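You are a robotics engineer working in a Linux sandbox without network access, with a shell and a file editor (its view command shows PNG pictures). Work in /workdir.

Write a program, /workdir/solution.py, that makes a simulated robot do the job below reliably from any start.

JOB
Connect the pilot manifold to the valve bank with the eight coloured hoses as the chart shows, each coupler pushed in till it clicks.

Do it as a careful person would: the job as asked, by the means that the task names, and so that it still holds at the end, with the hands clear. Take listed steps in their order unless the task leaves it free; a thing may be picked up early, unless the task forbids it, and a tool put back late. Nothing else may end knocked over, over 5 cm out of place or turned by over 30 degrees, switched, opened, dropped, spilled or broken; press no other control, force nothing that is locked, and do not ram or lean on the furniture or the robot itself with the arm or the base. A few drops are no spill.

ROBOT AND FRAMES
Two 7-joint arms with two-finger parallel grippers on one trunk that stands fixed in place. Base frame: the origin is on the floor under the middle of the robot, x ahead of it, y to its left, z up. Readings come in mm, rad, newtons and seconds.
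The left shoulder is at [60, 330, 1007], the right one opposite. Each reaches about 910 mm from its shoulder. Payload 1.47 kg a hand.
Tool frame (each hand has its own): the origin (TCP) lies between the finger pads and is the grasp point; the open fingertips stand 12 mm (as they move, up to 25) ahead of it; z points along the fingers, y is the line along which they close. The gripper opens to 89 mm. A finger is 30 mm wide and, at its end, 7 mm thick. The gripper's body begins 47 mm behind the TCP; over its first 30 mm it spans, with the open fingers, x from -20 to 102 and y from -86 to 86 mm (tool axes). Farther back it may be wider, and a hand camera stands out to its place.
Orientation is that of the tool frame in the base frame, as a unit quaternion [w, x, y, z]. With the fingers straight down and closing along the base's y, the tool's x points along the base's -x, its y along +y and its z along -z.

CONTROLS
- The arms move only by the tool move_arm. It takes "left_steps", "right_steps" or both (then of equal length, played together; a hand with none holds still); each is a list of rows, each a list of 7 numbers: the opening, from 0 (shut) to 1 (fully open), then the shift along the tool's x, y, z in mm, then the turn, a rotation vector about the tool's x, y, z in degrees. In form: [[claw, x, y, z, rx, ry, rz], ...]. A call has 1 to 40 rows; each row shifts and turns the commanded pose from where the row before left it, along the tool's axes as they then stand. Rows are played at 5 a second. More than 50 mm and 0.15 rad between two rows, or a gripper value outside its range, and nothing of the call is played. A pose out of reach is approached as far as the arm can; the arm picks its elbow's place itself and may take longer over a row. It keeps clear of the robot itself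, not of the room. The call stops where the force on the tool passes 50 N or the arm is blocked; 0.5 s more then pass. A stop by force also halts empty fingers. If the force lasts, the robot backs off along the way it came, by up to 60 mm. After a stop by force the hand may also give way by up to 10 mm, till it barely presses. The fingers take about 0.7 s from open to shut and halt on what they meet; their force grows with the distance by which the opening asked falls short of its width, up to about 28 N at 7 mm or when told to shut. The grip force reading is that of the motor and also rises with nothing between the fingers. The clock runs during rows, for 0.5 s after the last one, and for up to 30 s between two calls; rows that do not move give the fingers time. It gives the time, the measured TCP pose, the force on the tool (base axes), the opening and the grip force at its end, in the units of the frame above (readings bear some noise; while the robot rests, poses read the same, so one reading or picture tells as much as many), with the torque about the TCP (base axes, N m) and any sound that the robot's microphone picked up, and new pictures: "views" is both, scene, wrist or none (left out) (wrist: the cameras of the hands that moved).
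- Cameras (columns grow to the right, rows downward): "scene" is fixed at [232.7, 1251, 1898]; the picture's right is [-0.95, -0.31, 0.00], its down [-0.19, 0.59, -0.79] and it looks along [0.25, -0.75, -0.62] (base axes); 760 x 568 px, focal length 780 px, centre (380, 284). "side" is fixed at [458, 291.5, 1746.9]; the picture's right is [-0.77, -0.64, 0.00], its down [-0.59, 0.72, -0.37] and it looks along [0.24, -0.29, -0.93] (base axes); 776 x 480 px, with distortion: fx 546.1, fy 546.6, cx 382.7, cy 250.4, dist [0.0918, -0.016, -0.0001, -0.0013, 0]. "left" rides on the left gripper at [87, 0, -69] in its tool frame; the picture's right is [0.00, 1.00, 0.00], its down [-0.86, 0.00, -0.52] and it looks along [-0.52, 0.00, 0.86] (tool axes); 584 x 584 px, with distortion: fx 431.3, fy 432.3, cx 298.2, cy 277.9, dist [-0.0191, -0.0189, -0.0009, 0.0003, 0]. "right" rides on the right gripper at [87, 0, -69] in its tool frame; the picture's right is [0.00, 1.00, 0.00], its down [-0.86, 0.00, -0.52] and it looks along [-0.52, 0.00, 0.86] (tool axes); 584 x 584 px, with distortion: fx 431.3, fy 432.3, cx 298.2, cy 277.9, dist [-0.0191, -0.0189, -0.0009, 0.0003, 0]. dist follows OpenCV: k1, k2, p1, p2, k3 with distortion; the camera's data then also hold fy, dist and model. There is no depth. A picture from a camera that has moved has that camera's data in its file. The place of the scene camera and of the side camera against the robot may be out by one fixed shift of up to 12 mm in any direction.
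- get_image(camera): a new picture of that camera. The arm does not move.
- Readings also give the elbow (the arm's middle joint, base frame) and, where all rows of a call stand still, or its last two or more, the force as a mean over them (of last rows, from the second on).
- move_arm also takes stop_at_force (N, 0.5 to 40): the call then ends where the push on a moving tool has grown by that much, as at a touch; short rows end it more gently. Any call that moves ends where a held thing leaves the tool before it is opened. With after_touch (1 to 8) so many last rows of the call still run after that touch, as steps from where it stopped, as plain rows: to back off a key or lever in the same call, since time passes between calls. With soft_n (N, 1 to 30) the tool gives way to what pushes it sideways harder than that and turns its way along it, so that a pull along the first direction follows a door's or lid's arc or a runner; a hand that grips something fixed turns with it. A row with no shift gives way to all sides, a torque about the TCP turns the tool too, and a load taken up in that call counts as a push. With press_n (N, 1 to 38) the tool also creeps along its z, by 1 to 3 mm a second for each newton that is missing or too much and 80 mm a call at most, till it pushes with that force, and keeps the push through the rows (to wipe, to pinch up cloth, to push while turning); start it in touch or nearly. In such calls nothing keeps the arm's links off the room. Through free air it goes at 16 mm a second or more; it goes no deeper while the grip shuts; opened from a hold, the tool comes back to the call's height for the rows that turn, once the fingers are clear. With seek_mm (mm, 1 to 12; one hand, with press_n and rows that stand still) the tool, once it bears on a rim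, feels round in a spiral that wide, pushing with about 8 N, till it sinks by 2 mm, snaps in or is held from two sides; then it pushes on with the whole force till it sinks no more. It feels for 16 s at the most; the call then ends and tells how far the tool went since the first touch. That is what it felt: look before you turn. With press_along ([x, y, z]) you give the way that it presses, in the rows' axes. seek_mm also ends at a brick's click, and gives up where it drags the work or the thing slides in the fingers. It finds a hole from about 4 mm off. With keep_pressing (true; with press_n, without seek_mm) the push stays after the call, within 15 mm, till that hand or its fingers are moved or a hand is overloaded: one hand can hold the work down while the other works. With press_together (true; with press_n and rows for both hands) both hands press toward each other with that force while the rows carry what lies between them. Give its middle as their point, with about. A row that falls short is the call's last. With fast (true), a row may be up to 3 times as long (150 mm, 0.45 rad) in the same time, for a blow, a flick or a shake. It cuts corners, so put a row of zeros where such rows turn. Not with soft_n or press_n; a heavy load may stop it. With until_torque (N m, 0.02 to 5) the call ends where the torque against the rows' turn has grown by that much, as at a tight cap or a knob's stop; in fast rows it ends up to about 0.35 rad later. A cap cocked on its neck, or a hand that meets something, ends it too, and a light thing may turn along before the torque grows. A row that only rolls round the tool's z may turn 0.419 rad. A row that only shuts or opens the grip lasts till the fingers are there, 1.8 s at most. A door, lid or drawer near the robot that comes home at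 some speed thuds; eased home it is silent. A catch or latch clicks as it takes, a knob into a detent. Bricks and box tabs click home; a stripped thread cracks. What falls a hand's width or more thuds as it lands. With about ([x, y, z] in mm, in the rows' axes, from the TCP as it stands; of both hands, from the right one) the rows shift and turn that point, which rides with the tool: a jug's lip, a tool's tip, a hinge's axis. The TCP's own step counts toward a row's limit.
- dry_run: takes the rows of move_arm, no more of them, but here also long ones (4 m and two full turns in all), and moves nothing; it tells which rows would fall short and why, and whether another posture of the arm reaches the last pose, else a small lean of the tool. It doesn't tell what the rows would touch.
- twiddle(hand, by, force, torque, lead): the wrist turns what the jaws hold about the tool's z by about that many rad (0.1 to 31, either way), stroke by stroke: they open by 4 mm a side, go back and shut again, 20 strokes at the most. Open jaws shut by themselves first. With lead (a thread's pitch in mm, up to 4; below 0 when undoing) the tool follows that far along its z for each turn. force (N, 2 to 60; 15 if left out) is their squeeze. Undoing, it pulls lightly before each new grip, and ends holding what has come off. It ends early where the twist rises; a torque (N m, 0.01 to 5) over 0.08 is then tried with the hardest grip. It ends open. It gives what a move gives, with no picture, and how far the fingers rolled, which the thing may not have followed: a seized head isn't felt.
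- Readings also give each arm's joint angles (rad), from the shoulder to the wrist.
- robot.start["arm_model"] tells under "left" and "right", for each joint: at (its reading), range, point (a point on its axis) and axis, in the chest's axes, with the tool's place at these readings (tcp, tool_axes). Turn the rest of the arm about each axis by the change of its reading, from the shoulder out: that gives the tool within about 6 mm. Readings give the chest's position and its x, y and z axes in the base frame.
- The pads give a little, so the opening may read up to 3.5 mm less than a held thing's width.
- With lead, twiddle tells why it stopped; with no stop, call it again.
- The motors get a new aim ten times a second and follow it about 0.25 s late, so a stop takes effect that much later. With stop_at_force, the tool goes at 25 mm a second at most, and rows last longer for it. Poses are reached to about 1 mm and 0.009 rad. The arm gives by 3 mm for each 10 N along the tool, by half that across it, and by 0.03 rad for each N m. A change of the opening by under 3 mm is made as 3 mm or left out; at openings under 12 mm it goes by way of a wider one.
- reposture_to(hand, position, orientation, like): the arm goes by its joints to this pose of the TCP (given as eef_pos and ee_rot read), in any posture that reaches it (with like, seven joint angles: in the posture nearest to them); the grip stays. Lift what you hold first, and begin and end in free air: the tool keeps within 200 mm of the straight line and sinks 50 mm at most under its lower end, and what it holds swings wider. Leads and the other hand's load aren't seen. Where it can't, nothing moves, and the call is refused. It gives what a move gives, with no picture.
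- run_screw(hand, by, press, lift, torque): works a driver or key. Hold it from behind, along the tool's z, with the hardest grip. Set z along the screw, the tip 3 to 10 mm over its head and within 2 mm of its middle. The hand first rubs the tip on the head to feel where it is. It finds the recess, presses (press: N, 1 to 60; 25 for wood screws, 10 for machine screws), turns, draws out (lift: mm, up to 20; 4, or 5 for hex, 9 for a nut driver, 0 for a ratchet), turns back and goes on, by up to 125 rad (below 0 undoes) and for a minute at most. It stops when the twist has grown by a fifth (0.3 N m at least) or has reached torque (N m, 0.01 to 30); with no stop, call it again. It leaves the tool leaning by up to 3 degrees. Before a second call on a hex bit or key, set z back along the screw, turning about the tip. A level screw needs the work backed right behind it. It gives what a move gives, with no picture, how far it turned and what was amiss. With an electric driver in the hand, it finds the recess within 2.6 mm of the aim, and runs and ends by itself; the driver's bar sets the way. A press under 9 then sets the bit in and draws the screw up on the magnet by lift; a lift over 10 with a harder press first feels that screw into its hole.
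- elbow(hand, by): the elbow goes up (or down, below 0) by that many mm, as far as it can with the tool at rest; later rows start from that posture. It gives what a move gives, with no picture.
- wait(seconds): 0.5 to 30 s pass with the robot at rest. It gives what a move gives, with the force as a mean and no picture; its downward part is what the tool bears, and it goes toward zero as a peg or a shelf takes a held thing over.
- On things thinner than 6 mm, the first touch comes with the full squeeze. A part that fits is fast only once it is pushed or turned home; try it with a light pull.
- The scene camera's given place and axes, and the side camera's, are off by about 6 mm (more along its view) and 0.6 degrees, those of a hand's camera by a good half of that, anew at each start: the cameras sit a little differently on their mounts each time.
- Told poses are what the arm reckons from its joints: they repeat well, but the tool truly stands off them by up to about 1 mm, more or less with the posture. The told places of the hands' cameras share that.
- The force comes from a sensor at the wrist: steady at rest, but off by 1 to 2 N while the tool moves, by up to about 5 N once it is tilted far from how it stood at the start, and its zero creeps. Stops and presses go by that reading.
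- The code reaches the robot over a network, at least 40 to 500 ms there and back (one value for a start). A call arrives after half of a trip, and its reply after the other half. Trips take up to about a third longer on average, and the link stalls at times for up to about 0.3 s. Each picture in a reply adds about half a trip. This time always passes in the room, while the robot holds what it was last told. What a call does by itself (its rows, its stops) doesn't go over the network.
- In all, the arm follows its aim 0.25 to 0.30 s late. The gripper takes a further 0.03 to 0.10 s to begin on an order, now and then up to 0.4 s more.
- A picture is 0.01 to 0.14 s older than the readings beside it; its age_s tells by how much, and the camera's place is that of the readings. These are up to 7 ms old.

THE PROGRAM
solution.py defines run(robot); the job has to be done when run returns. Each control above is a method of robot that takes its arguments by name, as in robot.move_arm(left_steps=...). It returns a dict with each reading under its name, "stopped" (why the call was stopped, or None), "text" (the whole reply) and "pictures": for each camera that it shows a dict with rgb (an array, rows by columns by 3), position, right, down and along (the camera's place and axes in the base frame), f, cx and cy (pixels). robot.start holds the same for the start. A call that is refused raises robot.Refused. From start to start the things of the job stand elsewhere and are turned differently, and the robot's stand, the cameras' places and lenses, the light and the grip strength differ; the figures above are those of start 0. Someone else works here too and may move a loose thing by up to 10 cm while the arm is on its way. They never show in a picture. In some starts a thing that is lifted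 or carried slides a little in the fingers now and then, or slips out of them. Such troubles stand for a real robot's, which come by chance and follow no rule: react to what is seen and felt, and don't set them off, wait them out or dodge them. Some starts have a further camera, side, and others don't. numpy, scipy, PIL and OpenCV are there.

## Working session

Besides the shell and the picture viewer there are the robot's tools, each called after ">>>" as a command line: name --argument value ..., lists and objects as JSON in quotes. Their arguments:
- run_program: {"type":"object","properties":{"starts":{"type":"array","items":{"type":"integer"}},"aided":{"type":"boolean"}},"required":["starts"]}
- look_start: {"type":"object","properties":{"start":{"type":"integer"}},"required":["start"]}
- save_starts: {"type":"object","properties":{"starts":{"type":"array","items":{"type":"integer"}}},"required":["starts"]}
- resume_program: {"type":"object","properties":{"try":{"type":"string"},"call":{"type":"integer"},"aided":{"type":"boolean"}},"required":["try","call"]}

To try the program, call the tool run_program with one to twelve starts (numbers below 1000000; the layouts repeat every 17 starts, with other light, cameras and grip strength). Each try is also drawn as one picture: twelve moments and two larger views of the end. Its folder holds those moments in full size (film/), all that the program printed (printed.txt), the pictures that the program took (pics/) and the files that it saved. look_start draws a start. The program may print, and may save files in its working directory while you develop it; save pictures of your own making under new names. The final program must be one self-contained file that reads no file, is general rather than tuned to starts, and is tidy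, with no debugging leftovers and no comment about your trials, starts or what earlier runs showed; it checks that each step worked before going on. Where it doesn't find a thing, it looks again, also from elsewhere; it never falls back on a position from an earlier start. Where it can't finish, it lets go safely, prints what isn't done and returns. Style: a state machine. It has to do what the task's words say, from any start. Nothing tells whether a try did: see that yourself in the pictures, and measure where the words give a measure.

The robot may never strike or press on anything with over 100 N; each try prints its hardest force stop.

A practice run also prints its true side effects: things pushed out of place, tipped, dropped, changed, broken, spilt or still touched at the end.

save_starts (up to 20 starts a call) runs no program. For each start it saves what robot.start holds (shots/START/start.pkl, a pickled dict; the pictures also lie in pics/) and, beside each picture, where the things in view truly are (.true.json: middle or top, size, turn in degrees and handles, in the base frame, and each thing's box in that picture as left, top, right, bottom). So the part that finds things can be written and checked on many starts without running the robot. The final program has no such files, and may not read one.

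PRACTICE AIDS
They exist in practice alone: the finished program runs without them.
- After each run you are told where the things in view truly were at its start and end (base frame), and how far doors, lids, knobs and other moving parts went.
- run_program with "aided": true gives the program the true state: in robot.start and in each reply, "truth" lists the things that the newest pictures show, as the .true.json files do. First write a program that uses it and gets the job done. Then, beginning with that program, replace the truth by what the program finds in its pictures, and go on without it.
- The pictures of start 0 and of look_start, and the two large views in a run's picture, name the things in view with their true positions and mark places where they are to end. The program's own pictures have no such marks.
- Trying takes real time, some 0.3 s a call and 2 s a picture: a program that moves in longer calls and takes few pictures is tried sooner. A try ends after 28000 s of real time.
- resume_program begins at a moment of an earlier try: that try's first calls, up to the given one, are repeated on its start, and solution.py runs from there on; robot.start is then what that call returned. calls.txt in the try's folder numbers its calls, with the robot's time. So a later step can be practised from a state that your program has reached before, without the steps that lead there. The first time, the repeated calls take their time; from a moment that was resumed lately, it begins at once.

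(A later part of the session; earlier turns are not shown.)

```bash
cd /workdir && ls && ls dev dev/s && wc -l dev/s/* && cat dev/build.sh && cat dev/s/00_head.py dev/s/10_arms.py
```

```text
__pycache__
dev
pics
runs
shots
solution.py
start0
tmp
dev:
ba.py
base.py
base2.py
brief.sh
build.sh
cam.py
data.py
e1.py
e2.py
e3.py
e4.py
e5.py
kin.py
kin2.py
lg.sh
lib.py
maps.py
mont.py
poses.py
s
seg.sh
show.py
tail.py

dev/s:
00_head.py
10_arms.py
20_vision.py
30_plan.py
40_job.py
  134 dev/s/00_head.py
  163 dev/s/10_arms.py
  265 dev/s/20_vision.py
  107 dev/s/30_plan.py
  460 dev/s/40_job.py
 1129 total
#!/bin/bash
# dev build: parts + logging tail (+ optional experiment file)
cd /workdir; cat dev/s/*.py dev/tail.py "$@" > solution.py; python3 -m py_compile solution.py
"""Connects the pilot manifold to the valve bank with the eight coloured hoses.

For each hose, one hand takes a coupler off the table and lets the hose hang, and the other hand
catches the second coupler. Both couplers are then set into their ports and pushed till they click.
Lengths are in mm, angles in degrees and forces in N.
"""
from collections import Counter, namedtuple

import cv2
import numpy as np
from scipy import ndimage
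from scipy.optimize import least_squares, minimize
from scipy.spatial.transform import Rotation

# The chart, in an order that leaves the way to each port open: the far row before the near one.
CHART = {
    'red': ('1', 'BOOM B'),
    'yellow': ('3', 'STEER B'),
    'green': ('4', 'DRIVE A'),
    'purple': ('7', 'SHAKER B'),
    'blue': ('2', 'SHAKER A'),
    'teal': ('8', 'DRIVE B'),
    'orange': ('5', 'BOOM A'),
    'white': ('6', 'STEER A'),
}
HUES = {'red': 0, 'orange': 21, 'yellow': 52, 'green': 130, 'teal': 190, 'blue': 221, 'purple': 265}

# The port mouths, from the middle of the block that the manifold and the valve bank make up.
PORTS = {str(i + 1): (22 if i < 4 else -22, 171 - 46 * (i % 4), 0) for i in range(8)}
PORTS.update({f'{valve} {row}': (25 if row == 'B' else -25, -33 - 46 * i, 0)
              for i, valve in enumerate(('BOOM', 'SHAKER', 'STEER', 'DRIVE')) for row in 'AB'})
PORT_HEIGHT = 49          # of the mouths over the table
FRONT_STRIP = 200         # width of the table in front of the block's middle
BENCH_HEIGHT = 740        # rough height of the table, to begin the search with

# A coupler from its tip to its hose: start and end along the axis, radius, whether it is coloured.
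COUPLER = ((-26.5, -14, 3.2, False), (-14, -7, 8.6, False), (-7, 15, 8.7, True),
           (15, 26.5, 4.2, False), (26.5, 36, 3.0, True))
TIP = 26.5                # from a coupler's middle to its tip
NIPPLE = 12.5             # how deep a coupler goes in
LYING = 7                 # height of a lying coupler's axis

HANDS = ('left', 'right')
SIDE = {'left': 1, 'right': -1}
OTHER = {'left': 'right', 'right': 'left'}
FULL_GAP = 89
FINGERTIP = 23            # how far the nearly shut fingers reach past the TCP
LEAN = 14                 # of the fingers to a held coupler; it keeps the wrist off the table

# Joint angles typical of an arm that reaches down, in level from the front, and from the side.
FROM_ABOVE = (0, 0, 0, 2, 0, 1, 0)
LEVEL = (-0.55, 1.05, 1.0, 2.35, 0.02, -1.2, -0.8)
SIDEWAYS = (-0.4, 1.0, 0.3, 1.6, 1.4, 1.2, -2.4)

X, Y, Z = np.eye(3)
Pose = namedtuple('Pose', 'at axes')
Coupler = namedtuple('Coupler', 'middle axis')    # the axis points from the tip to the hose
Grasp = namedtuple('Grasp', 'hand pose gap square')   # square: fit to plug in, not just to drag


# ---------------------------------------------------------------------------------- geometry

def vec(*values):
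    return np.array(values, float)


def unit(vector):
    return vector / np.linalg.norm(vector)


def turn(axis, degrees):
    return Rotation.from_rotvec(axis * np.radians(degrees)).as_matrix()


def heading(yaw):
    return turn(Z, yaw) @ X


def facing(yaw, raised):
    """Tool axes with the fingers raised from straight down toward a heading, the camera on top."""
    return turn(Z, yaw) @ turn(Y, -raised) @ np.diag([1.0, -1.0, -1.0])


def holding(axis, ahead):
    """Tool axes for holding a coupler along an axis, with the fingers coming along 'ahead'."""
    axis = unit(axis)
    ahead = unit(ahead - axis * (axis @ ahead))
    return np.column_stack([axis, np.cross(ahead, axis), ahead]) @ turn(Y, -LEAN)


def shifted(pose, by):
    return Pose(pose.at + by, pose.axes)


def between(first, last, share):
    twist = Rotation.from_matrix(first.axes.T @ last.axes).as_rotvec()
    return Pose(first.at + (last.at - first.at) * share,
                first.axes @ Rotation.from_rotvec(twist * share).as_matrix())


def angle_between(first, last):
    return np.degrees(Rotation.from_matrix(first.axes.T @ last.axes).magnitude())


def box_corners(low, high):
    return np.array([(x, y, z) for x in (low[0], high[0]) for y in (low[1], high[1])
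                     for z in (low[2], high[2])], float)


class Block:
    """The manifold and the valve bank on their common base plate."""

    def __init__(self, x, y, z, yaw):
        self.middle, self.yaw, self.axes = vec(x, y, z), yaw, turn(Z, yaw)
        self.table = z - PORT_HEIGHT

    def place(self, points):
        return self.middle + np.asarray(points, float) @ self.axes.T

    def ports(self):
        return self.place(list(PORTS.values()))

    def outline(self):
        plate = box_corners((-52, -240, -PORT_HEIGHT), (52, 220, -PORT_HEIGHT))
        return self.place(np.vstack([plate, box_corners((-50, -208, -8), (50, 200, 0))]))

    def distance(self, points, with_hoses):
        """How far points are from the block, or from it and the hoses that arch over it."""
        local = (points - self.middle) @ self.axes
        beyond = np.abs(local) - (45, 195, 240 if with_hoses else 0)
        beyond[local[:, 2] < 0, 2] = 0
        return np.linalg.norm(np.maximum(beyond, 0), axis=1)


# -------------------------------------------------------------------------------------- arms

class Trouble(Exception):
    """A step went wrong: a coupler slipped, or an arm was stopped or can't get there."""


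class ArmModel:
    """The kinematics of one arm."""

    def __init__(self, start, hand):
        model = start['arm_model'][hand]
        chest, origin = np.array(start['chest axes'], float).T, vec(*start['chest position'])
        self.zero = vec(*model['at'])
        self.low, self.high = (np.array(model['range']) + (0.08, -0.08)).T
        self.low[3] = 0.55    # the elbow stays a little bent
        self.points = np.array(model['point']) @ chest.T + origin
        self.axes = np.array([unit(vec(*axis)) for axis in model['axis']]) @ chest.T
        self.tool = Pose(chest @ model['tcp'] + origin,
                         Rotation.from_matrix(chest @ np.array(model['tool_axes']).T).as_matrix())

    def forward(self, angles):
        """The tool's pose, and a point and the axis of each joint."""
        turns = Rotation.from_rotvec(self.axes * (angles - self.zero)[:, None]).as_matrix()
        rotation, shift, points, axes = np.eye(3), np.zeros(3), [], []
        for point, axis, step in zip(self.points, self.axes, turns):
            points.append(rotation @ point + shift)
            axes.append(rotation @ axis)
            rotation = rotation @ step
            shift = points[-1] - rotation @ point
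        tool = Pose(rotation @ self.tool.at + shift, rotation @ self.tool.axes)
        return tool, np.array(points), np.array(axes)

    def solve(self, pose, angles):
        """Joint angles for a pose near the given ones, or None. Without axes the wrist stays."""
        angles = vec(*angles)
        for _ in range(60):
            tool, points, axes = self.forward(angles)
            error, slope = pose.at - tool.at, np.cross(axes, tool.at - points).T
            if pose.axes is None:
                slope[:, 4:] = 0
            else:
                error = np.r_[error, 200 * cv2.Rodrigues(pose.axes @ tool.axes.T)[0].ravel()]
                slope = np.vstack([slope, 200 * axes.T])
            size = np.linalg.norm(error)
            if size < 0.5:
                return angles
            for _ in range(2):
                damped = slope @ slope.T + 100 * np.eye(len(error))
                step = slope.T @ np.linalg.solve(damped, error * min(1, 80 / size))
                slope[:, np.where(step < 0, angles <= self.low, angles >= self.high)] = 0
            angles = np.clip(angles + step, self.low, self.high)
        return None


class Arms:
    """Moves both arms to poses in the base frame and keeps their latest readings."""

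    def __init__(self, robot):
        self.robot, self.readings = robot, dict(robot.start)
        self.model = {hand: ArmModel(robot.start, hand) for hand in HANDS}
        self.opening = {hand: 1.0 for hand in HANDS}
        self.carrying = set()
        self.heard = ''

    def pose(self, hand):
        w, x, y, z = self.readings[hand + '_ee_rot']
        axes = Rotation.from_quat([x, y, z, w]).as_matrix()
        return Pose(vec(*self.readings[hand + '_eef_pos']), axes)

    def angles(self, hand):
        return vec(*self.readings[hand + '_joint angles'])

    def gap(self, hand):
        return self.readings[hand + '_finger_gap']

    def holds_sleeve(self, hand):
        return self.opening[hand] == 0 and 12.5 < self.gap(hand) < 18.5

    def holds_something(self, hand):
        return self.opening[hand] == 0 and self.gap(hand) > 2.5

    def is_level(self, hand):
        return self.angles(hand)[5] < -0.3

    def sounds(self):
        """What has been heard since this was last asked."""
        heard, self.heard = self.heard, ''
        return heard

    def call(self, control, **arguments):
        try:
            reply = getattr(self.robot, control)(**arguments)
        except self.robot.Refused as refusal:
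            raise Trouble(f'{control} was refused: {refusal}') from None
        self.readings.update(reply)
        self.heard += str(reply.get('heard') or '')
        for hand in self.carrying:
            if not self.holds_sleeve(hand):
                raise Trouble(f'the coupler slipped in the {hand} hand')
        return reply

    def play(self, paths, still=0, **options):
        """Plays each hand's poses, one to a row, and then some rows at rest."""
        steps = {}
        for hand, path in paths.items():
            rows = []
            for first, last in zip([self.pose(hand)] + path, path):
                twist = Rotation.from_matrix(first.axes.T @ last.axes).as_rotvec(degrees=True)
                rows.append(np.r_[self.opening[hand], (last.at - first.at) @ first.axes, twist])
            rows += [np.r_[self.opening[hand], np.zeros(6)]] * still
            steps[hand + '_steps'] = np.array(rows).tolist()
        feeling = 'stop_at_force' in options or 'press_n' in options
        count = len(rows)
        for first in range(0, count, 40):
            reply = self.call('move_arm', **{name: rows[first:first + 40]
                                             for name, rows in steps.items()},
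                              **(options if first + 40 >= count else {}))
            if reply['stopped'] and not feeling:
                raise Trouble(reply['stopped'])
        return reply

    def move(self, ways, speed=200, **options):
        """Moves each hand straight from pose to pose along its way, the hands in step."""
        paths = {hand: [] for hand in ways}
        for goals in zip(*ways.values()):
            legs = {hand: (paths[hand][-1] if paths[hand] else self.pose(hand), goal)
                    for hand, goal in zip(ways, goals)}
            rows = int(max(max(np.linalg.norm(last.at - first.at) * 5 / speed,
                               angle_between(first, last) / 8)
                           for first, last in legs.values())) + 1
            for hand, leg in legs.items():
                paths[hand] += [between(*leg, (row + 1) / rows) for row in range(rows)]
        return self.play(paths, **options)

    def go(self, hand, *way, **options):
        return self.move({hand: way}, **options)

    def glide(self, hand, goal, seconds):
        """A move that starts and ends so softly that a hanging hose doesn't swing."""
        times = np.linspace(0, 1, round(5 * seconds) + 1)[1:]
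        shares = times - np.sin(2 * np.pi * times) / (2 * np.pi)
        self.play({hand: [between(self.pose(hand), goal, share) for share in shares]})

    def grip(self, hand, gap, **options):
        self.carrying.discard(hand)
        self.opening[hand] = gap / FULL_GAP
        return self.play({hand: []}, still=1, **options)

    def swing(self, hand, goal, posture):
        """Takes the tool straight to a pose while the arm changes to another posture."""
        model, first = self.model[hand], self.angles(hand)
        start, last = self.pose(hand), model.solve(goal, posture)
        for share in (1 / 3, 2 / 3, 1):
            place = Pose(start.at + (goal.at - start.at) * share, None)
            angles = None if last is None else model.solve(place, first + (last - first) * share)
            if angles is None:
                raise Trouble(f'the {hand} arm cannot reach {goal.at.round()}')
            tool = goal if share == 1 else model.forward(angles)[0]
            x, y, z, w = Rotation.from_matrix(tool.axes).as_quat().tolist()
            self.call('reposture_to', hand=hand, position=tool.at.tolist(),
                      orientation=[w, x, y, z], like=angles.tolist())
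```

```bash
cd /workdir && cat dev/s/20_vision.py
```

```text
# ------------------------------------------------------------------------------------ vision

class Picture:
    """A hand camera's picture, corrected for its mount, in units of the table's colour."""

    def __init__(self, data, mount=(0,) * 6, grey=1):
        axes = np.array([data['right'], data['down'], data['along']], float)
        self.position = np.asarray(data['position'], float) + mount[:3] @ axes
        self.axes = Rotation.from_rotvec(np.radians(mount[3:])).as_matrix() @ axes
        self.data, self.grey = data, grey

    def pixels(self):
        return (np.asarray(self.data['rgb']) / self.grey).astype(np.float32)

    def project(self, points):
        local = (points - self.position) @ self.axes.T
        depth = np.maximum(local[..., 2], 1)
        x, y = local[..., 0] / depth, local[..., 1] / depth
        square = np.minimum(x * x + y * y, 1.5)
        k1, k2, p1, p2, k3 = self.data.get('dist', (0,) * 5)
        gain = 1 + square * (k1 + square * (k2 + square * k3))
        u = x * gain + 2 * p1 * x * y + p2 * (square + 2 * x * x)
        v = y * gain + 2 * p2 * x * y + p1 * (square + 2 * y * y)
        return np.stack([u * self.data['f'] + self.data['cx'],
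                         v * self.data.get('fy', self.data['f']) + self.data['cy']], axis=-1)

    def from_above(self, xs, ys, z):
        """The picture laid on a level grid (rows along x), and which cells it covers."""
        x, y = np.meshgrid(xs, ys, indexing='ij')
        uv = self.project(np.stack([x, y, np.full(x.shape, z)], axis=-1)).astype(np.float32)
        image = self.pixels()
        seen = np.all((uv > 1) & (uv < vec(*image.shape[1::-1]) - 2), axis=-1)
        return cv2.remap(image, uv, None, cv2.INTER_LINEAR, borderMode=cv2.BORDER_REPLICATE), seen


def ramp(values, low, high):
    return np.clip((values - low) / (high - low), 0, 1)


def paint(image, colour):
    """How much each pixel looks like a hose's colour, from 0 to 1."""
    hue, saturation, value = cv2.split(cv2.cvtColor(image, cv2.COLOR_RGB2HSV))
    if colour == 'white':
        return ramp(value, 1.4, 2.0) * ramp(saturation, 0.4, 0.3)
    off = np.abs((hue - HUES[colour] + 180) % 360 - 180)
    width = 18 if colour == 'yellow' else 11
    return (off < width) * ramp(saturation, 0.25, 0.5) * ramp(saturation * value, 0.1, 0.25)


def port_mouths(picture, middle, reach):
    """Centres of the dark round mouths within a reach (x, y) of a point, on that point's level."""
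    fine = 2
    xs, ys = (middle[i] + np.arange(-reach[i], reach[i], 1 / fine) for i in (0, 1))
    image, seen = picture.from_above(xs, ys, middle[2])
    light = cv2.GaussianBlur((image * picture.grey).mean(axis=2) + 40, (0, 0), 0.8)
    angles = np.arange(24) * np.pi / 12
    rays = np.column_stack([np.cos(angles), np.sin(angles)]) * fine

    def ring(radius):
        steps = np.rint(-radius * rays).astype(int)
        return np.array([np.roll(light, step, axis=(0, 1)) for step in steps], np.float32)

    contrast = np.sort(np.log(ring(5.7) / ring(3.2)), axis=0)[:12].mean(axis=0)
    peaks = (contrast == ndimage.maximum_filter(contrast, 10 * fine)) & (contrast > 0.04)
    radii = np.arange(2.6, 6.3, 0.1)
    basis = np.column_stack([rays / fine, np.ones(len(rays))])
    mouths = []
    for centre in np.argwhere(peaks & ndimage.minimum_filter(seen, 14 * fine)).astype(float):
        for _ in range(2):
            spokes = centre[:, None, None] + rays.T[:, :, None] * radii
            rise = np.gradient(ndimage.map_coordinates(light, spokes, order=1), axis=1)
            weight = np.maximum(rise, 0) ** 3 + 1e-9
            rim = weight @ radii / weight.sum(axis=1)
            circle = np.linalg.lstsq(basis, rim, rcond=None)[0]
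            centre += circle[:2] * fine
        if abs(circle[2] - 4.4) < 0.7 and np.std(rim - basis @ circle) < 0.35:
            mouths.append((xs[0] + centre[0] / fine, ys[0] + centre[1] / fine, middle[2]))
    return np.array(mouths).reshape(-1, 3)


def find_block(picture):
    """The block where its pattern of ports fits the mouths in a picture best, or None."""
    mouths = port_mouths(picture, vec(700, 0, BENCH_HEIGHT + PORT_HEIGHT), (150, 320))
    best, best_score = None, 7
    for yaw in np.arange(-20, 20.1, 1.0):
        pattern = Block(0, 0, 0, yaw).ports()
        for middle in (mouths[:, None] - pattern).reshape(-1, 3):
            off = np.linalg.norm(mouths[:, None] - middle - pattern, axis=2).min(axis=0)
            score = ramp(off, 12, 0).sum()
            if score > best_score:
                best, best_score = Block(*middle, yaw), score
    return best


def calibrate(views, block):
    """Fits the block's place and both cameras' mounts to the ports seen in (hand, data) views."""
    sightings = []
    for hand, data in views:
        picture = Picture(data)
        mouths = port_mouths(picture, block.middle, (80, 220))
        off = np.linalg.norm(mouths[:, None] - block.ports(), axis=2)
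        pairs = [(i, j) for i, j in np.argwhere(off < 16) if off[i, j] == off[:, j].min()]
        if len(pairs) > 2:
            found, ports = np.transpose(pairs)
            sightings.append((HANDS.index(hand), data, ports, picture.project(mouths[found])))

    def misfit(values):
        mounts, places = values[:12].reshape(2, 6), Block(*values[12:]).ports()
        errors = [(mounts * (0.1, 0.1, 0.05, 0.8, 0.8, 0.8)).ravel()]
        for hand, data, ports, pixels in sightings:
            picture = Picture(data, mounts[hand])
            scale = np.linalg.norm(places[ports] - picture.position, axis=1) / data['f']
            errors.append(((picture.project(places[ports]) - pixels) * scale[:, None]).ravel())
        return np.concatenate(errors)

    fit = least_squares(misfit, np.r_[np.zeros(12), block.middle, block.yaw],
                        loss='soft_l1', f_scale=0.5)
    return Block(*fit.x[12:]), dict(zip(HANDS, fit.x[:12].reshape(2, 6)))


class Evidence:
    """What a picture says for and against a coupler of one colour being at a given place."""

    BORDER = 300

    def __init__(self, picture, colour):
        self.picture = picture
        image = cv2.GaussianBlur(picture.pixels(), (0, 0), 0.7)
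        coloured = paint(image, colour)
        metal = ramp(image.min(axis=2), 1.2, 1.7)
        if colour != 'white':
            metal = metal * (1 - coloured) - coloured
        layers = np.dstack([2 * coloured - 1, metal - 0.15, -coloured]).astype(np.float32)
        self.layers = np.pad(layers, [(self.BORDER,) * 2] * 2 + [(0, 0)])

    def project(self, points):
        limit = vec(*self.layers.shape[1::-1]) - 30
        return np.clip(self.picture.project(points) + self.BORDER, 30, limit)

    def hide(self, corners):
        """Leaves out the part of the picture that a box covers."""
        outline = cv2.convexHull(np.rint(self.project(corners)).astype(np.int32))
        cv2.fillConvexPoly(self.layers, outline, (0, 0, 0))

    def weigh(self, coupler):
        """Draws the coupler: the pixels that agree less those that don't, and how many it has."""
        offset = self.picture.position - coupler.middle
        across = unit(np.cross(coupler.axis, offset))
        angles = np.arange(16) * np.pi / 8
        circle = (np.outer(np.cos(angles), across)
                  + np.outer(np.sin(angles), np.cross(coupler.axis, across)))
        parts = sorted(COUPLER, key=lambda part: -abs(sum(part[:2]) / 2 - offset @ coupler.axis))
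        rims = np.array([[coupler.axis * end + circle * part[2] for end in part[:2]]
                         for part in parts]).reshape(len(parts), -1, 3)
        outlines = self.project(coupler.middle + rims)
        fringe, fine = 4, 3
        low = outlines.min(axis=(0, 1)).astype(int) - fringe - 1
        high = outlines.max(axis=(0, 1)).astype(int) + fringe + 3
        window = self.layers[low[1]:high[1], low[0]:high[0]]
        drawing = np.zeros((*(high - low)[::-1] * fine, 3), np.uint8)
        for part, outline in zip(parts, outlines):
            corners = cv2.convexHull(np.int32((outline - low + 0.5) * fine))
            cv2.fillConvexPoly(drawing, corners, (255, 0, 0) if part[3] else (0, 255, 0))
        drawing = cv2.resize(drawing, window.shape[1::-1], interpolation=cv2.INTER_AREA)
        covered = cv2.add(drawing[..., 0], drawing[..., 1])
        drawing[..., 2] = cv2.dilate(covered, np.ones((2 * fringe + 1,) * 2, np.uint8)) - covered
        return vec((drawing * window).sum(), covered.sum() + 1) / 255


def fit_coupler(evidences, shape, starts, steps):
    """The coupler shape(values) that suits the pictures best, and how well, up to 1."""
    def cost(values):
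        return -sum(evidence.weigh(shape(values))[0] for evidence in evidences)

    values = np.array(min(starts, key=cost), float)
    for size in (1, 0.4):
        simplex = np.vstack([values, values + np.diag(steps) * size])
        values = minimize(cost, values, method='Nelder-Mead',
                          options=dict(initial_simplex=simplex, xatol=0.1, fatol=2)).x
    coupler = shape(values)
    return coupler, min(np.divide(*evidence.weigh(coupler)) for evidence in evidences)


class TableMap:
    """The table top as some pictures show it, in cells of a square millimetre."""

    xs, ys = np.arange(440.0, 1040), np.arange(-660.0, 660)

    def __init__(self, pictures, block, plugged):
        self.pictures, self.table = pictures, block.table
        shape = len(self.xs), len(self.ys)
        self.image, self.source = np.ones((*shape, 3), np.float32), np.full(shape, -1)
        nearest, hidden = np.full(shape, np.inf), np.zeros(shape, bool)
        for index, picture in enumerate(pictures):
            image, seen = picture.from_above(self.xs, self.ys, block.table + LYING)
            away = np.hypot(self.xs[:, None] - picture.position[0], self.ys - picture.position[1])
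            better = seen & (away < nearest)
            nearest[better], self.source[better], self.image[better] = (
                away[better], index, image[better])
            hidden[better] = self.shadow(picture.position, block.outline())[better]
        self.image[hidden] = self.image[self.xs < block.middle[0] - FRONT_STRIP] = 1
        smooth = cv2.GaussianBlur(self.image, (0, 0), 1)
        things = (smooth.max(axis=2) > 1.6) | (np.ptp(smooth, axis=2) > 0.4)
        for colour in plugged:
            things &= ~ndimage.maximum_filter(paint(smooth, colour) > 0.3, 5)
        self.chart = self.find_chart(smooth.min(axis=2) > 1.5, block)
        self.things = things | hidden | self.chart

    def cells(self, points):
        index = np.rint(points[..., :2] - (self.xs[0], self.ys[0])).astype(int)
        return (np.clip(index[..., 0], 0, len(self.xs) - 1),
                np.clip(index[..., 1], 0, len(self.ys) - 1))

    def hull(self, cells):
        mask = np.zeros(self.source.shape, np.uint8)
        if len(cells):
            cv2.fillConvexPoly(mask, cv2.convexHull(np.int32(cells[:, ::-1])), 1)
        return mask > 0

    def shadow(self, eye, corners):
        """The cells that a convex body hides from an eye."""
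        ground = eye + (corners - eye) * ((self.table - eye[2]) / (corners[:, 2:] - eye[2]))
        return self.hull(ground[:, :2] - (self.xs[0], self.ys[0]))

    def find_chart(self, pale, block):
        """The cells of the chart: the large pale thing behind the block."""
        pale = pale & (self.xs[:, None] > block.middle[0] + 100)
        patches, _ = ndimage.label(ndimage.maximum_filter(ndimage.minimum_filter(pale, 9), 9))
        large = np.bincount(patches.ravel())[patches] > 1300
        return ndimage.maximum_filter(self.hull(np.argwhere((patches > 0) & large)), 5)

    def couplers(self, colour):
        """The couplers of a colour that lie on the table, the clearest first."""
        filled = cv2.blur(paint(self.image, colour) * ~self.chart, (13, 13))
        labels, count = ndimage.label(filled > 0.8)
        evidences = [Evidence(picture, colour) for picture in self.pictures]
        found = []
        for cell in ndimage.center_of_mass(filled, labels, range(1, count + 1)):
            spot = np.add(cell, (self.xs[0], self.ys[0]))
            starts = [(*(spot - back * heading(yaw)[:2]), yaw)
                      for yaw in range(0, 360, 15) for back in (0, 4)]
            coupler, quality = fit_coupler(
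                [evidences[self.source[self.cells(spot)]]],
                lambda v: Coupler(vec(v[0], v[1], self.table + LYING), heading(v[2])),
                starts, (2, 2, 8))
            note('coupler', colour, coupler, quality)  # DEV
            if quality > 0.45:
                found.append((quality, coupler))
        return [coupler for _, coupler in sorted(found, key=lambda item: -item[0])[:2]]

    def stretches(self, colour):
        """Short stretches of a hose, each as its middle and direction, about 30 mm apart."""
        cells = np.argwhere((paint(self.image, colour) > 0.7) & ~self.chart)
        points = cells + (self.xs[0], self.ys[0])
        found = []
        for index in np.unique(cells // 30, axis=0, return_index=True)[1]:
            near = points[np.linalg.norm(points - points[index], axis=1) < 14]
            if len(near) > 60:
                spread, directions = np.linalg.eigh(np.cov(near.T))
                if spread[0] < 7 and spread[1] > 40:
                    found.append(Coupler(vec(*near.mean(axis=0), self.table + LYING),
                                         vec(*directions[:, 1], 0)))
        return found
```

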